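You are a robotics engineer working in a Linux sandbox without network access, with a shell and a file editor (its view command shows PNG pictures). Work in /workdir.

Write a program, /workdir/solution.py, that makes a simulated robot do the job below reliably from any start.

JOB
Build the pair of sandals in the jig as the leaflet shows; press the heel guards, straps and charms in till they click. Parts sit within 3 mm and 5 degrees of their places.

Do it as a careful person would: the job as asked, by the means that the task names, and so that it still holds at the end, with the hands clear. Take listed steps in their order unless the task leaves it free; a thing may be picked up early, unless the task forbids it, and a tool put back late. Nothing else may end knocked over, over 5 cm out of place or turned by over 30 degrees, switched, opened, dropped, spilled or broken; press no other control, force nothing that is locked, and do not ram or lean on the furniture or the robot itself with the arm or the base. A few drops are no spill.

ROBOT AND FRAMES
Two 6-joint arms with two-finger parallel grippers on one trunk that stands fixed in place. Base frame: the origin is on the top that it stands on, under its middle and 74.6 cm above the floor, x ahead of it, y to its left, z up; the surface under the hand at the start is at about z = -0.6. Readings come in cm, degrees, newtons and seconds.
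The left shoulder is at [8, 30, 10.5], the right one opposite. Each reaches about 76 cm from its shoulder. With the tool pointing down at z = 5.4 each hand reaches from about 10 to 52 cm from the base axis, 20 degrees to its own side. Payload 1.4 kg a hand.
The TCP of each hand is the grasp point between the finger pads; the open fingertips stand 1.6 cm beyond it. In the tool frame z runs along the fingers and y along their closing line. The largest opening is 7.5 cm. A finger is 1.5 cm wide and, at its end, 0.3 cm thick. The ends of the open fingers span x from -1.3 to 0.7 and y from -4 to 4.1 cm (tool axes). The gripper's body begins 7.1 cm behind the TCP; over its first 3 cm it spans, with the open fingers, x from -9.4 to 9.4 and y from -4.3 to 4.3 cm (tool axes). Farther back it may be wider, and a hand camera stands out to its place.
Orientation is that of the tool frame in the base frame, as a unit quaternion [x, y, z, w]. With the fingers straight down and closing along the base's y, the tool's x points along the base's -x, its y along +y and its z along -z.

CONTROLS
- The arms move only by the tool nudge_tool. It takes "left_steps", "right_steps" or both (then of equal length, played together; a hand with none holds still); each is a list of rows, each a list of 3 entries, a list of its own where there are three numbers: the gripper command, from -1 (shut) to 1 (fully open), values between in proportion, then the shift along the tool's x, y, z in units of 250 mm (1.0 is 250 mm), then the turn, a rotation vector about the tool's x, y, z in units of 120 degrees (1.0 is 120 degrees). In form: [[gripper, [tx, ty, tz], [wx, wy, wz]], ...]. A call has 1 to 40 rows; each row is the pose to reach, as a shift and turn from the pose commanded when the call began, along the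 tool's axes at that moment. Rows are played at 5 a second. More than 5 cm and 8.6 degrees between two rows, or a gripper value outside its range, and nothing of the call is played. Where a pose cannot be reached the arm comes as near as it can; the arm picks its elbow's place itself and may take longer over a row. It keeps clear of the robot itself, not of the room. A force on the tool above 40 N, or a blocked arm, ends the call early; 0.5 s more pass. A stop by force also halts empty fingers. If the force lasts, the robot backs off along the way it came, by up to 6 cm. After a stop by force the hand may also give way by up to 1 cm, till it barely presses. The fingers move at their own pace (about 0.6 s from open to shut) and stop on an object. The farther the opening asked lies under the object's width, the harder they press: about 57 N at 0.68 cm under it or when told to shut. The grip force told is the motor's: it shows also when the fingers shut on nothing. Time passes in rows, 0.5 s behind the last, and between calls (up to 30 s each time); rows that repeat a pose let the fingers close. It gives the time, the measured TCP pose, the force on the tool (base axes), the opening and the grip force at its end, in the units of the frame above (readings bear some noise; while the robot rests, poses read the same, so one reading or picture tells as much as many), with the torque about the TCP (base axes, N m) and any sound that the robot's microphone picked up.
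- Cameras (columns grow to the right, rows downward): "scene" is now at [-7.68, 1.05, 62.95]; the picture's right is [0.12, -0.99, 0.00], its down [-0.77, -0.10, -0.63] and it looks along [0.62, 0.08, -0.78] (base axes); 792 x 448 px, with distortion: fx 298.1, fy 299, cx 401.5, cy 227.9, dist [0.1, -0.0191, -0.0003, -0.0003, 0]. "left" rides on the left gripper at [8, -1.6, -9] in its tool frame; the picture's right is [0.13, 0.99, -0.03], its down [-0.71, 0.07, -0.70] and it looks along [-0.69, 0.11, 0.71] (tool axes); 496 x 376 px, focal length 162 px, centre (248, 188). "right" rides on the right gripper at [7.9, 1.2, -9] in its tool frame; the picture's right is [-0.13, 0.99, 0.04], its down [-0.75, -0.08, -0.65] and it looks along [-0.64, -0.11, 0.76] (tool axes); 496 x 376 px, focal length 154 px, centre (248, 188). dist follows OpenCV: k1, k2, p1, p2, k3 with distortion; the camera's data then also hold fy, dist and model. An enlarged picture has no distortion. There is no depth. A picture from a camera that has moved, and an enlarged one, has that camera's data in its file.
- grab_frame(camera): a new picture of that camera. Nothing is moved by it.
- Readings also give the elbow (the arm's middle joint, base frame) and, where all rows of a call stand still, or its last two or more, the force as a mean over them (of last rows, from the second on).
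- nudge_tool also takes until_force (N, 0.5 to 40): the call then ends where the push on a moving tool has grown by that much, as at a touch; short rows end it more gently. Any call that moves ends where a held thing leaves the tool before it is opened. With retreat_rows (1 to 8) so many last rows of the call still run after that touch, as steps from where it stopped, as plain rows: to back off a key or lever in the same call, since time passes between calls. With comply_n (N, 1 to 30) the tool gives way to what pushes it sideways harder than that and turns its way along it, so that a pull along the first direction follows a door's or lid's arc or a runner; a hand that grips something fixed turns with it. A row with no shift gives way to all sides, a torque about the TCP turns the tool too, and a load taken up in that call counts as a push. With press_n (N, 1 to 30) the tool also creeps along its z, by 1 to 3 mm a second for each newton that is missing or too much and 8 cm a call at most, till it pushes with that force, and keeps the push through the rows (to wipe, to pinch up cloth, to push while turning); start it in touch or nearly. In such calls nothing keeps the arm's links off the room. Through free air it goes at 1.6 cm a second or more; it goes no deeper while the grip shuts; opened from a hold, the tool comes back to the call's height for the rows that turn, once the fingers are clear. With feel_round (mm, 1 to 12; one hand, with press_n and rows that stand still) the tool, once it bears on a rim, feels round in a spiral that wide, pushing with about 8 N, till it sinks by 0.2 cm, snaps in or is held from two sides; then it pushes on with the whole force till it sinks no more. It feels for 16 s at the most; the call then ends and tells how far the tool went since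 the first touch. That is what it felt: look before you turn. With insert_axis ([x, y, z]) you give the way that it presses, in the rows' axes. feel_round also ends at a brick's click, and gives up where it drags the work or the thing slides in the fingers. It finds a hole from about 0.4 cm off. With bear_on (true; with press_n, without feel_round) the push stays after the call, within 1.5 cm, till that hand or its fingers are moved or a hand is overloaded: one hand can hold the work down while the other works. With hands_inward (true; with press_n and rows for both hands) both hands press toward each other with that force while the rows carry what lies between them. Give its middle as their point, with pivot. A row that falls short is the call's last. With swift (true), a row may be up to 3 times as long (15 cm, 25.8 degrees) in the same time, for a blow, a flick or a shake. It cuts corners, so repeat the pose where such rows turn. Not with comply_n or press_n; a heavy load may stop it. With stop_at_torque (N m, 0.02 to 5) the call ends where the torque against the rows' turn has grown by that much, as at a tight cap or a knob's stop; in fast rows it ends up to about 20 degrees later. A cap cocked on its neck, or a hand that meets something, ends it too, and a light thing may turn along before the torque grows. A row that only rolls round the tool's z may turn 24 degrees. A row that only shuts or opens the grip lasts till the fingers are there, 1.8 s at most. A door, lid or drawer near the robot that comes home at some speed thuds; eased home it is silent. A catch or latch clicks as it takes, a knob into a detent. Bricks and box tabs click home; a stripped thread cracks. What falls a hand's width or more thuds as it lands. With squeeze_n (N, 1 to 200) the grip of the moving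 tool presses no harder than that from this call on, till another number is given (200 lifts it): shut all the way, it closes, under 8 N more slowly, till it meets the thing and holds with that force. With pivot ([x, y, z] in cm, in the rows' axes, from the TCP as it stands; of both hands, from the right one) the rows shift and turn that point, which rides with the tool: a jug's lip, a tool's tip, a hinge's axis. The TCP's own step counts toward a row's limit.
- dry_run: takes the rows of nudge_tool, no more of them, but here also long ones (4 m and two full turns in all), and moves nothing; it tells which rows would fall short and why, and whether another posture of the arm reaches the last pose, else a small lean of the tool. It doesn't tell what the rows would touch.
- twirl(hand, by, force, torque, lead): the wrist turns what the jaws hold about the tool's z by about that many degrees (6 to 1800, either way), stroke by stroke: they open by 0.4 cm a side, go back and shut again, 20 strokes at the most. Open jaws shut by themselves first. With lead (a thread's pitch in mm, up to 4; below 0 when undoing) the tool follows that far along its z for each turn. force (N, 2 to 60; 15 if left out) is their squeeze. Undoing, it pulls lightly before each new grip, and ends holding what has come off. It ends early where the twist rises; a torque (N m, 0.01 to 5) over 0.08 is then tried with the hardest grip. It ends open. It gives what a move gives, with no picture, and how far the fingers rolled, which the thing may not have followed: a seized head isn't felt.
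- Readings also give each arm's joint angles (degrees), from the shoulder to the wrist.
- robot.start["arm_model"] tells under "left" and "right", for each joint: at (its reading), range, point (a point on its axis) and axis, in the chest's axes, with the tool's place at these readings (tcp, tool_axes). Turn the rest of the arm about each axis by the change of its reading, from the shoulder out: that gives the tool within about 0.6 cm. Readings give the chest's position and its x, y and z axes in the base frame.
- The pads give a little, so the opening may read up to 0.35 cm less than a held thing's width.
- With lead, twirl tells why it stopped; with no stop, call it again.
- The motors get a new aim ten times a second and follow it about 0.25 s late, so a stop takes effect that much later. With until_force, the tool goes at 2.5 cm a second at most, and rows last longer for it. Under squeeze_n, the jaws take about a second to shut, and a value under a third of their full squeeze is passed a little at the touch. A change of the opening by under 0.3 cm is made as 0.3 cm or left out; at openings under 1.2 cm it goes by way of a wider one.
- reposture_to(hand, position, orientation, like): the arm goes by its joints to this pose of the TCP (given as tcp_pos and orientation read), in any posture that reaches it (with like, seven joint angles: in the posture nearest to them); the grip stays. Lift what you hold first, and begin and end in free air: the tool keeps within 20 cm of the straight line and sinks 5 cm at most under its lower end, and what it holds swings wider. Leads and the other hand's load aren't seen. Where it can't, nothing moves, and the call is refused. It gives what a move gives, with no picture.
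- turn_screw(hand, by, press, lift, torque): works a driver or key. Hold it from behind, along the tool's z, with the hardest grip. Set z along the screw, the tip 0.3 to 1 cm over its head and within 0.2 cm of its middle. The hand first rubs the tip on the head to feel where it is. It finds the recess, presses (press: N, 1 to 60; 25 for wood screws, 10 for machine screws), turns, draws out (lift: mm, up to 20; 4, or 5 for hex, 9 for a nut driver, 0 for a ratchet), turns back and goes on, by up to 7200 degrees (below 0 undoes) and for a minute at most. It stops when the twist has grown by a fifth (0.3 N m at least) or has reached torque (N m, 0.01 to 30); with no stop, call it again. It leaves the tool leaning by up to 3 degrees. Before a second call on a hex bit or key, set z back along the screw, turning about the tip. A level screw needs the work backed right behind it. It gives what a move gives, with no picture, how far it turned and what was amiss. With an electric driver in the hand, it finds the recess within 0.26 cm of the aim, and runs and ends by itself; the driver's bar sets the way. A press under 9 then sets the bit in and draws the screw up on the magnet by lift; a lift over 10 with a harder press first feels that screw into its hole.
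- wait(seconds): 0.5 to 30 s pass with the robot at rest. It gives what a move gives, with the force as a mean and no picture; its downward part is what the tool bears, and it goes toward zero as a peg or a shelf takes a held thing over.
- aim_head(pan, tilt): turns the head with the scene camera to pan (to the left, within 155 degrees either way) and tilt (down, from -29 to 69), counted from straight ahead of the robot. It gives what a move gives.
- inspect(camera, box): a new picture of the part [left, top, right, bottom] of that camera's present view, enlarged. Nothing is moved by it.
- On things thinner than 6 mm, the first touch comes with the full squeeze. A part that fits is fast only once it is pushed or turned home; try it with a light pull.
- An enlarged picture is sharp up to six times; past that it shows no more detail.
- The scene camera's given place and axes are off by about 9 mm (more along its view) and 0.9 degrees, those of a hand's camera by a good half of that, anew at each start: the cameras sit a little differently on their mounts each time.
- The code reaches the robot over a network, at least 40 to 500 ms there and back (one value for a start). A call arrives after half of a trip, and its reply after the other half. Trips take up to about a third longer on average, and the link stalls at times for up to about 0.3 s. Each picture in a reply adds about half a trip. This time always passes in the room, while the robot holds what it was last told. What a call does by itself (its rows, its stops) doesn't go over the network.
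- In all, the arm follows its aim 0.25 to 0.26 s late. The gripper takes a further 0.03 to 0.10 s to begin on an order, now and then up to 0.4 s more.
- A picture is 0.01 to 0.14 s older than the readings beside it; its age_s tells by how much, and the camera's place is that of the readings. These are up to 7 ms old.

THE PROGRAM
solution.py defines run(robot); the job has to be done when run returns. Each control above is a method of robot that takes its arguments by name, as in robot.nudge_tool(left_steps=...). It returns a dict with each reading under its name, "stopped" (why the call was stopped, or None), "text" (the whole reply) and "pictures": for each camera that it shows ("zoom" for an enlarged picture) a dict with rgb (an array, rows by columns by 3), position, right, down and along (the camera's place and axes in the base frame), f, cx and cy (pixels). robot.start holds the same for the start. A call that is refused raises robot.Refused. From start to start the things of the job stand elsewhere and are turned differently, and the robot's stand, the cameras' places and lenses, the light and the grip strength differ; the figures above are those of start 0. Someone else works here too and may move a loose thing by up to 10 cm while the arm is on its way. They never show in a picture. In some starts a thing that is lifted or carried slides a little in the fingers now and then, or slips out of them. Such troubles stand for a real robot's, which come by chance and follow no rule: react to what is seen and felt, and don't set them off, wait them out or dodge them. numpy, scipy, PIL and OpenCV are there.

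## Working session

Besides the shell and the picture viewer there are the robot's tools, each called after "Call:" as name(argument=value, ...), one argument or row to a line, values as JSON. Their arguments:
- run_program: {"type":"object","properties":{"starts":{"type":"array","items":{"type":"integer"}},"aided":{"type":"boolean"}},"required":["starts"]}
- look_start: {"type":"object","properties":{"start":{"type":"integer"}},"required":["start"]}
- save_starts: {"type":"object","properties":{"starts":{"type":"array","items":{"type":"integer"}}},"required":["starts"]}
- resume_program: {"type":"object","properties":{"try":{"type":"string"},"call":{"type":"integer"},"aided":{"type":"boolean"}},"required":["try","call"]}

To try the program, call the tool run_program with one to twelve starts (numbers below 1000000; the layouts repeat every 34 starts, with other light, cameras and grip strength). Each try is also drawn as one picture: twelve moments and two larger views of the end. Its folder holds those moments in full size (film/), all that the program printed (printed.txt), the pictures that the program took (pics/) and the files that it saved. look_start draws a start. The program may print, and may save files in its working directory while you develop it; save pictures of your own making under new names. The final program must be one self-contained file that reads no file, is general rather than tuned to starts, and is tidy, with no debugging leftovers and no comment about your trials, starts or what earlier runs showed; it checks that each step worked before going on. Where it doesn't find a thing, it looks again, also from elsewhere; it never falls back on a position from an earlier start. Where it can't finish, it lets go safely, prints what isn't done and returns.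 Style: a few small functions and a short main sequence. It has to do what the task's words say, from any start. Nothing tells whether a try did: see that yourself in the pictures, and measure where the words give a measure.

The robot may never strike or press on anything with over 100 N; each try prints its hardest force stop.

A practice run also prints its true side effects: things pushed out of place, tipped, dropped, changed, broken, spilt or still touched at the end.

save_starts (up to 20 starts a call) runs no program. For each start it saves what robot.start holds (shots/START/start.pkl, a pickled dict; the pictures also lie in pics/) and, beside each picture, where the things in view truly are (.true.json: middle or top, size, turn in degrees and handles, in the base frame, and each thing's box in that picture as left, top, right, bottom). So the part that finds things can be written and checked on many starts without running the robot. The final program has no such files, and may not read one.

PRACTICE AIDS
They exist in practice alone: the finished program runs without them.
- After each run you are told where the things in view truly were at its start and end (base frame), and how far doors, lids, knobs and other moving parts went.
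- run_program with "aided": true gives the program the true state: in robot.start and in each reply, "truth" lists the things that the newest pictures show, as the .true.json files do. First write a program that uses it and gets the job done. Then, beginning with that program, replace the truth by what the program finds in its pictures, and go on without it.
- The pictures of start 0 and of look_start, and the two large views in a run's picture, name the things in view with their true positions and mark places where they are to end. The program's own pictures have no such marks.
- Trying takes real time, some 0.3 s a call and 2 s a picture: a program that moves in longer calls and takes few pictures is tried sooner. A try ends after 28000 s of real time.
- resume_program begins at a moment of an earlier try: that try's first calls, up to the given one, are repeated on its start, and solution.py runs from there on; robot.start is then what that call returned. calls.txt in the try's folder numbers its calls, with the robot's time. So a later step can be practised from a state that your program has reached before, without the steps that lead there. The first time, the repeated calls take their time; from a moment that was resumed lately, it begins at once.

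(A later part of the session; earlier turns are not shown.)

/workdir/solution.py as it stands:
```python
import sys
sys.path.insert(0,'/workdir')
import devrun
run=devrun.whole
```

View /workdir/v/a.png

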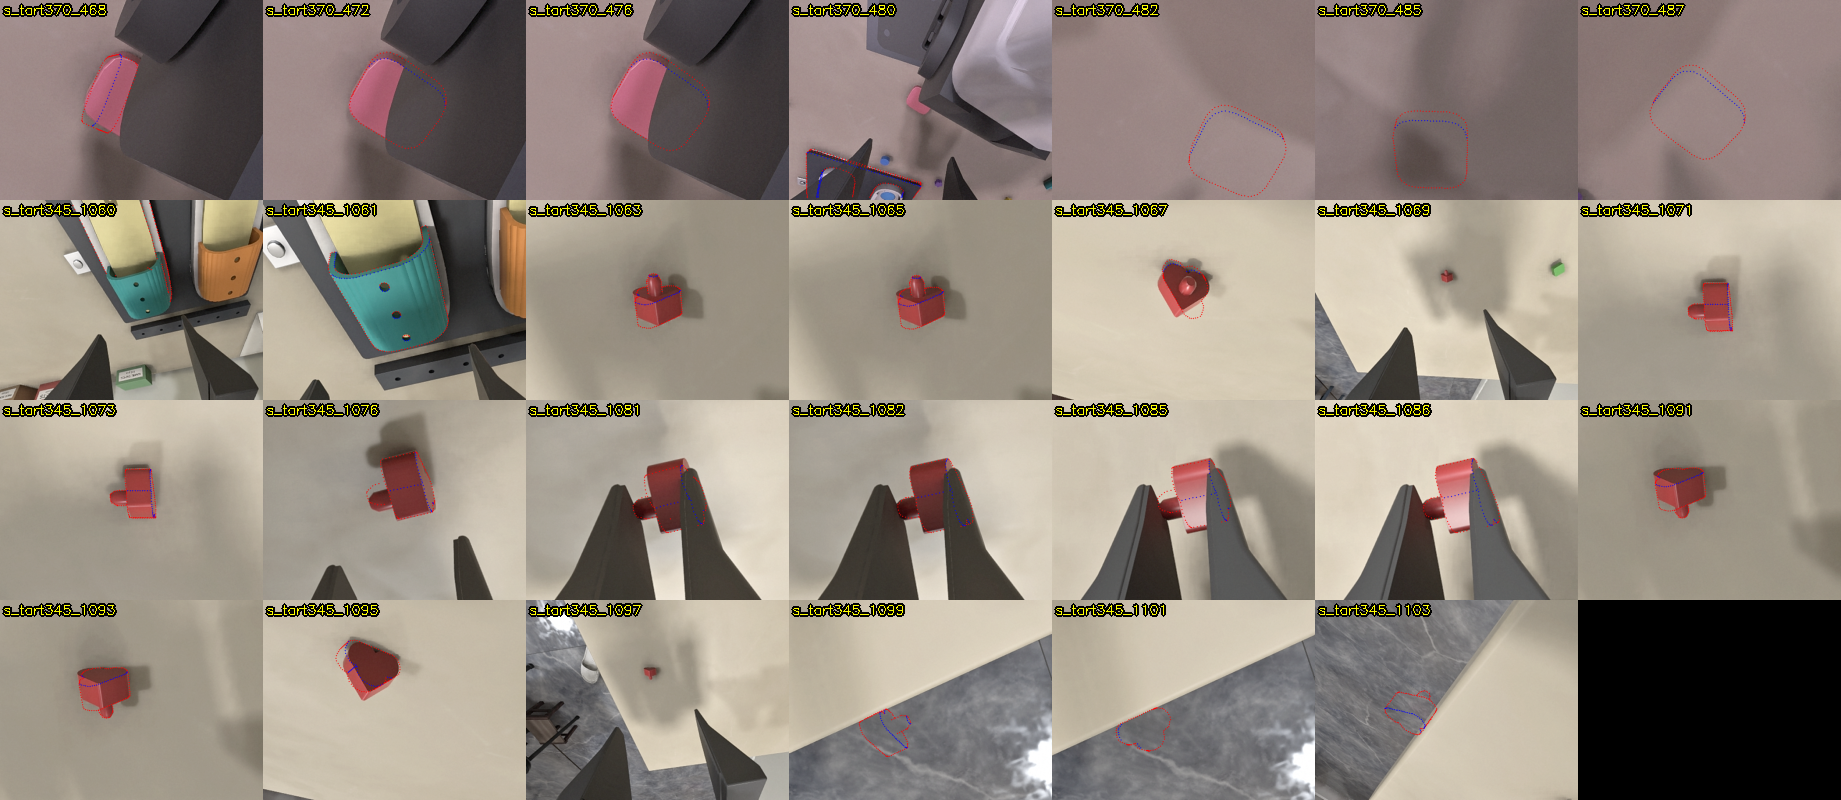

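```bash
cd /workdir; ls; wc -l src/*.py; cat build.sh
```

```text
B
K
L
R
S
__pycache__
build.sh
bundle.py
calibs.pkl
charmposes.pkl
ckmap.py
dev.py
dev_solution.py
devrun.py
e.py
e1.py
guardposes.pkl
jigfit.pkl
jigfit2.pkl
kin.py
layouts
lib.py
mem.txt
models.py
mont.py
o1
o2
old
old_collect.py
outlines.pkl
pics
runs
sandals.py
shots
snaps.py
solution.py
src
src_048
src_049
src_050
src_052
src_053
src_056
src_058
src_059
stack.py
start0
sub.py
t1.py
t10.py
t11.py
t12.py
t13.py
t14.py
t15.py
t16.py
t17.py
t18.py
t19.py
t2.py
t20.py
t21.py
t22.py
t23.py
t24.py
t25.py
t26.py
t27.py
t28.py
t29.py
t3.py
t30.py
t31.py
t32.py
t33.py
t34.py
t35.py
t36.py
t37.py
t38.py
t39.py
t4.py
t40.py
t41.py
t42.py
t43.py
t44.py
t45.py
t46.py
t47.py
t48.py
t49.py
t5.py
t50.py
t51.py
t52.py
t53.py
t54.py
t55.py
t56.py
t6.py
t60.py
t61.py
t62.py
t63.py
t64.py
t65.py
t66.py
t67.py
t7.py
t70.py
t71.py
t72.py
t73.py
t74.py
t75.py
t76.py
t77.py
t78.py
t79.py
t8.py
t80.py
t81.py
t82.py
t83.py
t84.py
t85.py
t86.py
t87.py
t88.py
t89.py
t9.py
t90.py
t91.py
t92.py
t93.py
t94.py
t95.py
t96.py
t97.py
v
vis.py
   190 src/1_geometry.py
    15 src/1z_dev.py
   204 src/2_parts.py
   220 src/3_vision.py
   277 src/4_arm.py
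   225 src/5_survey.py
   191 src/6_moves.py
   286 src/7_bench.py
   317 src/8_grasps.py
   574 src/9_skills.py
  2499 total
#!/bin/sh
# sandals.py = all sections; ./build.sh final -> solution.py without DEV lines
export LC_ALL=C; cd /workdir; cat src/[0-9]*.py > sandals.py
[ "$1" = final ] && grep -v '# DEV' sandals.py | sed 's/, like=None//' > solution.py
python3 -c "import sandals"
```

```bash
cd /workdir; cat src/3_vision.py src/5_survey.py
```

```text
# ------------------------------------------------------------------ fitting shapes to pictures

def camera_pose(picture):
    u, _, v = np.linalg.svd(np.array([picture['right'], picture['down'], picture['along']], float).T)
    return pose(picture['position'], u @ v)


class View:
    """A picture with the pose of its camera, and how light grey looks to that camera."""

    def __init__(self, picture, T, white=np.full(3, 150.)):
        self.rgb, self.T, self.white, self.blurs = picture['rgb'], T, white, {}
        self.focal = np.array([picture['f'], picture.get('fy') or picture['f']])
        self.centre = np.array([picture['cx'], picture['cy']]) - .5
        self.lens = np.zeros(2) if picture.get('dist') is None else picture['dist'][:2]
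        self.size = np.array(self.rgb.shape[1::-1])

    def pixels(self, seen):
        """Pixels of points that are given in the camera's frame."""
        ray = seen[..., :2] / np.maximum(seen[..., 2:], 1e-3)
        if any(self.lens):
            r2 = np.minimum((ray * ray).sum(-1, keepdims=True), 3)
            ray = ray * (1 + self.lens[0] * r2 + self.lens[1] * r2 * r2)
        return ray * self.focal + self.centre

    def project(self, points):
        return self.pixels(move(inv(self.T), points))

    def shows(self, pixels, border=0):
        return ((pixels >= border) & (pixels <= self.size - 1 - border)).all(-1)

    def cropped(self, point, size):
        left, top, right, bottom = zoom_box(self, point, size, 20)
        part = copy.copy(self)
        part.rgb, part.centre, part.blurs = self.rgb[top:bottom, left:right], self.centre - (left, top), {}
        part.size = np.array(part.rgb.shape[1::-1])
        return part

    def blurred(self, scale):
        if scale not in self.blurs:
            self.blurs[scale] = cv2.GaussianBlur(self.rgb.astype('f'), (0, 0), .7 * scale)
        return self.blurs[scale]


def zoom_box(view, point, size, least):
    """The pixels that hold the ball of this size around the point."""
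    seen = move(inv(view.T), point)
    half = np.maximum(least, view.focal[0] * size / 2 * np.hypot(seen[:2], seen[2]) / max(seen[2], 3) ** 2)
    half = np.minimum(half, view.size / 2)
    middle = np.clip(view.project(point), half, view.size - half)
    return np.r_[middle - half, middle + half].round().astype(int).tolist()


def hidden(points, triangles):
    """Which points lie behind the back faces among the triangles, seen from the origin."""
    volume = np.linalg.det(triangles)
    triangles, volume = triangles[volume > 1e-9], volume[volume > 1e-9].astype('f')
    a, b, c = (points.astype('f') @ np.cross(triangles[:, i - 1], triangles[:, i]).T.astype('f') for i in range(3))
    nearer = (1 - .04 / norm(points, axis=1)).astype('f')[:, None]
    return ((a >= 0) & (b >= 0) & (c >= 0) & ((a + b + c) * nearer > volume)).any(1)


Edges = namedtuple('Edges', 'index pixels normals outline weight')


def edges(mesh, T, view, blockers=None):
    """The edge samples in sight; on the outline, their normals point outward."""
    C = inv(view.T) @ T
    sight = unit(inv(C)[:3, 3] - mesh.points)
    front1, front2 = (mesh.face1 * sight).sum(1), (mesh.face2 * sight).sum(1)
    outline = (front1 * front2 < 0) & mesh.convex
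    crease = mesh.sharp & (front1 > .05) & (front2 > .05)
    seen = move(C, mesh.points)
    pixels = view.pixels(seen)
    i = np.flatnonzero((outline | crease) & (mesh.weight > 0) & (seen[:, 2] > 2) & view.shows(pixels, 3))
    triangles = move(C, mesh.tri)
    if blockers is not None:
        triangles = np.r_[triangles, move(inv(view.T), blockers)]
    i = i[~hidden(seen[i], triangles)]
    along = view.pixels(seen[i] + .01 * mesh.along[i] @ C[:3, :3].T) - pixels[i]
    length = np.minimum(1, 100 * norm(along, axis=1) * seen[i, 2] / view.focal[0])
    normals = unit(along)[:, ::-1] * (-1, 1) * np.where(front1[i] > 0, 1, -1)[:, None]
    return Edges(i, pixels[i], normals, outline[i], length * mesh.weight[i])


def scan(view, found, scale):
    """Offsets (pixels) and strengths of the picture's edges across each sample."""
    steps = np.arange(-9, 10) * scale
    across, along = found.normals[:, None, None], found.normals[:, None, None, ::-1] * (1, -1)
    grid = found.pixels[:, None, None] + across * steps[:, None, None] + along * scale * np.linspace([-3], [3], 5)
    colours = cv2.remap(view.blurred(scale), grid.astype('f').reshape(len(grid), -1, 2), None, cv2.INTER_LINEAR,
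                        borderMode=cv2.BORDER_REPLICATE).reshape(len(grid), -1, 5, 3).mean(2)
    change = colours[:, 2:] - colours[:, :-2]
    contrast = np.sqrt((change.mean(2) ** 2 + 3 * change.var(2)) / (colours[:, 1:-1].mean(2) + 15))
    a, b, c = contrast[:, :-2], contrast[:, 1:-1], contrast[:, 2:]
    peak = (b > a) & (b >= c)
    offsets = steps[2:-2] + scale * peak * (c - a) / np.maximum(2 * (2 * b - a - c), 1e-6)
    return offsets, peak * b * b / (b * b + .08 + .3 / scale ** 2)


def match_edges(mesh, T, view, found, offsets, strengths, width):
    """For each sample: how its pixel follows the pose, the miss to its likeliest edge, and that edge's worth."""
    points = move(T, mesh.points[found.index])
    seen = move(inv(view.T), points)
    pixels, normals = view.pixels(seen), found.normals
    misses = offsets - ((pixels - found.pixels) * normals).sum(1)[:, None]
    worths = strengths * np.exp(-.5 * (misses / width) ** 2)
    best = np.arange(len(points)), worths.argmax(1)
    slope = np.c_[normals * view.focal, -(normals * (pixels - view.centre)).sum(1)] / seen[:, 2:] @ view.T[:3, :3].T
    slopes = np.c_[slope, np.radians(np.cross(points - T[:3, 3], slope))]
    return np.c_[slopes, misses[best], worths[best], found.weight]


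def fit(mesh, guess, views, spread, blockers=None, scales=(4, 2, 1, 1), axes=np.eye(3), start=None):
    """The pose near the guess at which the shape's edges lie on those in the views, and the share that do."""
    T = guess if start is None else start
    prior = np.kron(np.eye(2), axes.T) / np.array(spread)[:, None]
    prior = prior.T @ prior
    for scale in scales:
        scans = [(view, edges(mesh, T, view, blockers)) for view in views]
        scans = [(view, found, *scan(view, found, scale)) for view, found in scans if len(found.index) > 5]
        if not scans:
            return T, 0.
        for width in scale * np.array([3, 2.2, 1.6, 1.2, .9, .7]):
            rows = np.vstack([match_edges(mesh, T, *s, width) for s in scans])
            slopes, (miss, worth, weight) = rows[:, :6], rows[:, 6:].T
            trusted = slopes.T * weight * worth / (worth + .15) / (4 * width * width)
            T = nudged(T, np.linalg.solve(prior + trusted @ slopes, trusted @ miss - prior @ gap(guess, T)))
    return T, weight @ worth / weight.sum()


def support(mesh, T, view, blockers, scale):
    """The length of a shape's edges that the view shows, less some of that which it should show but does not."""
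    found = edges(mesh, T, view, blockers)
    if not len(found.index):
        return 0.
    *_, worth, weight = match_edges(mesh, T, view, found, *scan(view, found, scale), 1.2 * scale).T
    return mesh.step * weight @ (worth - .4)


def edge_field(image):
    """Each pixel's edge strength (0 to 1) and the doubled angle of its gradient, as a complex number."""
    image = image.astype('f')
    grey = image.mean(2, keepdims=True)
    image = grey + 1.7 * (image - grey)
    slope = (cv2.Sobel(image, -1, 1, 0) + 1j * cv2.Sobel(image, -1, 0, 1)) / 4
    field = (slope * slope).mean(2) / (grey[..., 0] + 15)
    return field / (abs(field) + 1)


# Hue (degrees), its tolerance and the range of saturation, after white balance
COLOURS = {'blue': (-153, 20, .3, 9), 'pink': (-15, 16, .25, .8), 'cream': (53, 14, .27, .62), 'orange': (32, 13, .5, 9),
           'teal': (178, 18, .3, 9), 'yellow': (53, 12, .58, 9), 'green': (105, 28, .3, 9), 'red': (4, 19, .5, 9),
           'purple': (-88, 25, .22, 9), 'white': (0, 999, -1, .09), 'dark': (0, 999, -1, .25)}


def chroma(balanced):
    """Colour as a complex number: its angle is the hue, its length the saturation."""
    red, green, blue = np.moveaxis(np.log(balanced + .03), -1, 0)
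    return red - (green + blue) / 2 + .866j * (green - blue)


def tint(balanced, colour):
    """How much each pixel looks like this colour, from 0 to 1."""
    hue, tolerance, least, most = COLOURS[colour]
    c = chroma(balanced)
    off = np.degrees(np.angle(c * np.exp(-1j * np.radians(hue)).astype('F')))
    inside = np.minimum(abs(c) - least, most - abs(c)) / .1 + .5
    level = balanced.max(-1)
    bright = {'white': level - .45, 'dark': np.minimum(.62 - level, 9 * level)}.get(colour, level - .08) / .15
    return (np.exp(-(off / tolerance) ** 4) * inside.clip(0, 1) * bright.clip(0, 1)).astype('f')


def evidence(image, white, colour, border):
    """Maps of how well an outline (16 directions) or a crease (8) would lie on each pixel."""
    image = cv2.GaussianBlur(image.astype('f'), (0, 0), .6)
    field, shade = edge_field(image), tint(image / white.astype('f'), colour)
    ways = np.exp(2j * np.pi * np.arange(16) / 16).astype('F')
    creases = [abs(field) * ((field / (abs(field) + 1e-6) / way ** 2).real.clip(0, 1)) ** 2 for way in ways[:8]]
    outlines = []
    for k, way in enumerate(ways):
        inside, outside = (ndimage.shift(shade, (step * way.imag, step * way.real), order=1) for step in (1.8, -1.8))
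        outlines.append(creases[k % 8] + np.maximum(inside * (1 - outside), .6 * (colour == 'white') * creases[k % 8]) - .6)
    maps = [cv2.GaussianBlur(m.astype('f'), (0, 0), .8) for m in outlines + [.6 * (c - .2) for c in creases]]
    return np.pad(maps, ((0, 0), (border, border), (border, border)))


def search(mesh, poses, view, reach, colour, blockers=None, detail=50):
    """Slides each pose across the view, by up to `reach` cm, to where it matches best: scores and poses."""
    depth = move(inv(view.T), move(poses[0], mesh.middle))[2]
    scale = min(1., detail * depth / (mesh.size * view.focal[0]))
    per_cm = scale * view.focal[0] / depth
    r = int(reach * per_cm) + 1
    small = cv2.resize(view.rgb, None, fx=scale, fy=scale, interpolation=cv2.INTER_AREA)
    windows = np.lib.stride_tricks.sliding_window_view(evidence(small, view.white, colour, r + 1), (2 * r + 1,) * 2, (1, 2))
    scores, slid = [], []
    for T in poses:
        found = edges(mesh, T, view, blockers)
        x, y = ((found.pixels + .5) * scale + .5).round().astype(int).T
        way = np.round(np.arctan2(*found.normals.T[::-1]) * 8 / np.pi).astype(int)
        rays = np.c_[(found.pixels + 2 * found.normals / scale - view.centre) / view.focal, np.ones(len(x))]
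        rim = found.outline & ~hidden(999 * rays, move(inv(view.T) @ T, mesh.tri))
        total = np.tensordot(found.weight.astype('f'), windows[np.where(rim, way % 16, 16 + way % 8), y, x], 1)
        dy, dx = np.unravel_index(total.argmax(), total.shape)
        scores.append(total.max() * mesh.step / (3 * mesh.size))
        slid.append(pose(view.T[:3, :2] @ (dx - r, dy - r) / per_cm) @ T)
    return np.array(scores), np.array(slid)


def best_pose(part, poses, view, reach, spread, tries=4, blockers=None):
    """The best fit among the poses that match best when slid across the view: its score, pose and share of edges."""
    scores, slid = search(part.mesh, poses, view, reach, part.colour, blockers)
    pixel = part.mesh.size * view.focal[0] / norm(slid[0, :3, 3] - view.T[:3, 3]) / 50
    scales = np.maximum(1, np.array([1.5, 1, .6, .3]) * pixel)
    fits = [fit(part.mesh, slid[i], [view], spread, blockers, scales) for i in np.argsort(-scores)[:tries]]
    fitted = np.array([T for T, _ in fits])
    scores = (search(part.mesh, fitted, view, 0, part.colour, blockers)[0] + [share for _, share in fits]) / 2
    return scores.max(), *fits[scores.argmax()]


# ------------------------------------------------------------------ maps of the table

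TABLE = np.array([(-60, -43), (60, 37)])  # its corners; walls stand at its left and far edges


class Chart:
    """A regular grid over part of the table; rows run along y."""

    def __init__(self, low, high, step):
        self.low, self.step = np.asarray(low, float), step
        self.shape = tuple(np.round((np.asarray(high) - low) / step).astype(int)[::-1] + 1)

    def cells(self, points):
        return (np.asarray(points)[..., :2] - self.low) / self.step

    def points(self, height=0.):
        y, x = np.indices(self.shape, 'f')
        return np.dstack([x * self.step + self.low[0], y * self.step + self.low[1], np.full_like(x, height)])

    def lookup(self, image, points):
        x, y = np.moveaxis(np.nan_to_num(self.cells(points)).round().astype(int), -1, 0)
        return image[y.clip(0, self.shape[0] - 1), x.clip(0, self.shape[1] - 1)]

    def paint(self, image, outline, value):
        cv2.fillPoly(image, [np.round(self.cells(outline) * 16).astype('int32')], float(value), shift=4)


def stitch(tiles, focal=1200):
    """One large picture from enlarged ones that share their camera."""
    corners = np.array([(np.array([(0, 0), t['rgb'].shape[1::-1]]) - (t['cx'], t['cy'])) * focal / t['f'] for t in tiles])
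    low = corners.min((0, 1))
    size = (corners.max((0, 1)) - low).astype(int).tolist()
    rgb = np.zeros((*size[::-1], 3), 'uint8')
    for tile, (first, _) in zip(tiles, corners):
        zoom = focal / tile['f']
        cv2.warpAffine(tile['rgb'], np.c_[zoom * np.eye(2), first - low + (zoom - 1) / 2], size, rgb, borderMode=cv2.BORDER_TRANSPARENT)
    return dict(tiles[0], rgb=rgb, f=focal, cx=-low[0], cy=-low[1])


def from_above(view, chart, height):
    """What the view shows on the level plane at this height, and where it shows anything."""
    pixels = view.project(chart.points(height)).astype('f')
    image = cv2.remap(view.rgb, pixels, None, cv2.INTER_LINEAR)
    return image.astype('f'), view.shows(pixels) & image.any(-1)


def match_outlines(view, chart, height, outlines, turns):
    """For each cell: how well level outlines at this height, centred there, lie on edges, and at which turn."""
    image, shown = from_above(view, chart, height)
    field = edge_field(cv2.GaussianBlur(image, (0, 0), .6)) * ndimage.binary_erosion(shown, iterations=3)
    shape = [fft.next_fast_len(n + int(16 / chart.step)) for n in chart.shape]
    spectrum = fft.fft2(ndimage.gaussian_filter(field, .8).astype('F'), shape)
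    corners = [o @ (1, 1j) for o in outlines]
    sides = [(a, b - a, int(abs(b - a) / chart.step * 2) + 1) for c in corners for a, b in zip(c, np.roll(c, -1))]
    samples = np.concatenate([a + span * (np.arange(n) + .5) / n for a, span, n in sides]) / chart.step
    normals = np.concatenate([np.full(n, -span ** 2 / abs(span) / n) for _, span, n in sides])
    best, best_turn = np.full(chart.shape, -1, 'f'), np.zeros(chart.shape, 'f')
    for angle in turns:
        way, template = np.exp(1j * np.radians(angle)), np.zeros(shape, 'F')
        at = samples * way
        np.add.at(template, (at.imag.round().astype(int), at.real.round().astype(int)), normals * way ** 2 / abs(normals).sum())
        score = fft.ifft2(spectrum * fft.fft2(template).conj()).real[:chart.shape[0], :chart.shape[1]]
        best_turn[score > best] = angle
        best = np.maximum(best, score)
    return best, best_turn


def peaks(chart, height, score, turns, count, apart):
    """The best matches that lie this far apart, as (score, pose)."""
    score, found = score.copy(), []
    for _ in range(count):
        y, x = np.unravel_index(score.argmax(), score.shape)
        found.append((score[y, x], pose((*(chart.low + chart.step * np.array([x, y])), height)) @ turn('z', turns[y, x])))
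        cv2.circle(score, (int(x), int(y)), int(apart / chart.step), -1, -1)
    return found


def find_jig(view):
    """The jig's pose in the frame that the view's camera is given in."""
    chart = Chart((10, -50), (66, 50), .35)
    fits = match_outlines(view, chart, .5, [PLATE, *POCKETS], np.arange(-150, -29, 3))
    score, T = peaks(chart, .5 - JIG_TOP, *fits, 1, 1)[0]
    return T, score


PLAN = Chart(*TABLE, .16)


def silhouette(view, points, height=.6):
    """Mask, on the plan of the table at this height, of what these points' hull hides in the view."""
    eye = view.T[:3, 3]
    flat = eye + (points - eye) * (eye[2] - height) / np.maximum(eye[2] - points[:, 2:], 1)
    mask = np.zeros(PLAN.shape, 'uint8')
    PLAN.paint(mask, cv2.convexHull(flat[:, :2].astype('f'))[:, 0], 1)
    return cv2.dilate(mask, np.ones((5, 5), 'uint8')) > 0


def not_table(balanced, shown):
    """Mask of the plan's cells that do not have the table's colour."""
    soft = cv2.GaussianBlur(balanced, (0, 0), 1.2)
    colour, level = chroma(soft), soft.mean(-1)
    sample = shown & (abs(colour) > .07) & (level > .5)
    if not sample.any():
        return sample
    usual = np.median(colour.real[sample]) + 1j * np.median(colour.imag[sample])
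    plain = (abs(colour - usual) < .05 + .2 * abs(usual)) & (level > .4 * np.median(level[sample]))
    return ndimage.binary_opening(shown & ~plain, iterations=2)


def thick_parts(mask, radius):
    """The portion of a mask on the plan that discs of this radius can cover."""
    core = ndimage.distance_transform_edt(mask) * PLAN.step > radius
    return ndimage.distance_transform_edt(~core) * PLAN.step < radius + .5 if core.any() else core


def likely_spots(part, balanced, allowed):
    """Points on the plan where a patch of the part's size and colour shows."""
    shade, sigma = tint(balanced, part.colour), part.mesh.size / 5 / PLAN.step
    if part.colour == 'white':
        field = edge_field(150 * cv2.GaussianBlur(balanced, (0, 0), .6)) * allowed
        busy = ndimage.gaussian_filter(abs(field), sigma) - abs(ndimage.gaussian_filter(field, sigma))
        likeness = 3 * busy * cv2.GaussianBlur(shade * allowed, (0, 0), sigma / 2)
    else:
        likeness = cv2.GaussianBlur(shade * allowed, (0, 0), sigma) - .8 * cv2.blur(shade, (int(7 * sigma),) * 2) * (part.kind != 'rack')
    spots = peaks(PLAN, .6, likeness, 0 * likeness, 8, part.mesh.size / 2)
    return [T[:3, 3] for score, T in spots if score > max(.05, .3 * spots[0][0])]


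def outline_poses(part, view, allowed):
    """For each good match of a long flat part's outline: both ways round that it may lie."""
    top, bottom = part.mesh.hull[:, 2].max(), part.mesh.hull[:, 2].min()
    chart = Chart(*TABLE, .3)
    score, turns = match_outlines(view, chart, top - bottom, part.outlines, np.arange(0, 360, 5))
    spots = peaks(chart, -bottom, score * PLAN.lookup(allowed, chart.points()), turns, 6, 5)
    return [T @ turn('z', [-2, 0, 2, 178, 180, 182]) for _, T in spots]


def lowered(mesh, T, eye, support):
    """The pose, slid along the line of sight till the shape rests on the support's height."""
    sight = unit(move(T, mesh.middle) - eye)
    steps = np.arange(-6, 6, .02)[:, None] * sight
    clearance = move(T, mesh.hull)[:, 2].min() + steps[:, 2] - Room.chart.lookup(support, move(T, mesh.middle) + steps)
    return pose(steps[np.argmax(clearance <= 0)]) @ T if clearance.min() <= 0 else T


def matches(part, view, pose_sets, support, reach):
    """Score and pose of the best fit from each set of poses."""
    def plausible(T):
        middle = move(T, part.mesh.middle)
        return view.shows(view.project(middle)) and part.may_be_at(middle)
    found = []
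    for poses in pose_sets:
        if plausible(poses[0]):
            close = view.cropped(move(poses[0], part.mesh.middle), 1.7 * part.mesh.size + 1)
            poses = np.array([lowered(part.mesh, T, view.T[:3, 3], support) for T in poses])
            raised = move(poses[0], part.mesh.hull)[:, 2].min() > .5
            found.append(best_pose(part, poses, close, reach, (.5, .5, .5, 8, 8, 10) if raised and part.outlines else (.5, .5, .1, 2, 2, 10), 2))
    return [(score, T) for score, T, _ in found if score > .24 and plausible(T)]


def best_assignment(group, options, least):
    """One pose or None for each of these like parts, no two in the same place."""
    def worth(choice):
        places = [move(T, part.mesh.middle) for part, (_, T) in zip(group, choice) if T is not None]
        apart = all(norm(a - b) > 2.5 for a, b in itertools.combinations(places, 2))
        return sum(score for score, _ in choice) * apart
    return [T for _, T in max(itertools.product(*(found + [(least, None)] for found in options)), key=worth)]


def find_parts(view, wanted, known, ground, covered, least=.4, region=True):
    """Looks for the wanted parts, the large ones first. Returns the mask of other things on the table."""
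    image, shown = from_above(view, PLAN, .6)
    balanced, heights, known = image / view.white.astype('f'), ground.copy(), list(known)
    shapes = [silhouette(view, move(thing.T, thing.mesh.hull)) for thing in known]
    foreign = not_table(balanced, shown) & ~covered
    for thing in known:
        stamp(heights, thing.mesh, thing.T)

    def kin(part):
        return -round(part.mesh.size), part.kind, part.colour

    def clutter():
        return ndimage.binary_fill_holes(foreign & ~np.any(shapes, 0))
    for _, group in itertools.groupby(sorted(wanted, key=kin), kin):
        group = list(group)
        part = group[0]
        allowed = shown & region & ~thick_parts(clutter(), 2.4 if part.mesh.size < 5 else 6)
        allowed &= ~np.any([shape & (thing.colour == part.colour) for thing, shape in zip(known, shapes)], 0)
        options = [[] for _ in group]
        if part.outlines:
            sets, allowed = outline_poses(part, view, allowed & ~shapes[0]), allowed & shapes[0]
            options = [matches(one, view, sets, 0 * heights, .5) for one in group]
        if not part.outlines or any(one.carried for one in group):
            spots = likely_spots(part, balanced, allowed & ~(covered & (part.colour in ('white', 'dark'))))
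            sets, support = [part.poses_at(spot, 8 + 30 / part.mesh.size) for spot in spots], heights * (part.kind != 'rack')
            options = [found + matches(one, view, sets, support, .3 * part.mesh.size) for one, found in zip(group, options)]
        log('options', part.name, [[round(float(s), 2) for s, _ in o] for o in options])  # DEV
        for one, found, T in zip(group, options, best_assignment(group, options, least)):
            one.T, one.seen_closely = T, False
            one.hints += [(score, move(other, one.mesh.middle) * (1, 1, 0)) for score, other in found]
            if T is not None:
                known.append(one)
                shapes.append(silhouette(view, move(T, one.mesh.hull)))
                stamp(heights, one.mesh, T)
    fringe = ndimage.distance_transform_edt(~covered) * PLAN.step < 2.2
    return clutter() & ~fringe, fringe | ~shown


def clutter_heights(clutter, unseen):
    """Guesses the height of unknown things from their breadth. Tall ones stand at the back, where the leaflet leans."""
    inner = np.pad(clutter[6:-6, 6:-6], 6)
    labels, count = ndimage.label(ndimage.binary_opening(inner, iterations=3))
    radii = PLAN.step * np.array([0, *ndimage.maximum(ndimage.distance_transform_edt(labels), labels, np.arange(count) + 1)])
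    areas, y = (np.bincount(labels.ravel()) * PLAN.step ** 2 * (radii > 0))[labels], PLAN.points()[..., 1]
    leaflet, tall = (areas > 400) & (y > 10), (radii[labels] > 2.2) & (y > 10)
    partly_seen = ndimage.binary_dilation((areas > 5) & (y > 24) & ~tall, iterations=12)  # a box may have the table's colour
    heights = np.where(tall | partly_seen, 10, np.minimum(1.5 * radii, 3.9)[labels])
    depth = PLAN.step * np.maximum.accumulate(leaflet).cumsum(0)
    if leaflet.any():  # its foot is straight, also where a part hides it
        usual = np.median(depth[:, depth[-1] > 0], axis=1, keepdims=True)
        depth = np.maximum(depth, usual * (depth[-1] > max(usual[-1, 0] - 8, 0)))
    hidden_back = np.interp(y, (17.7, 33), (9, 36), left=0) * unseen
    return PLAN.lookup(np.maximum(np.where(depth > 0, 1 + 1.95 * depth, heights), hidden_back).astype('f'), Room.chart.points())
```

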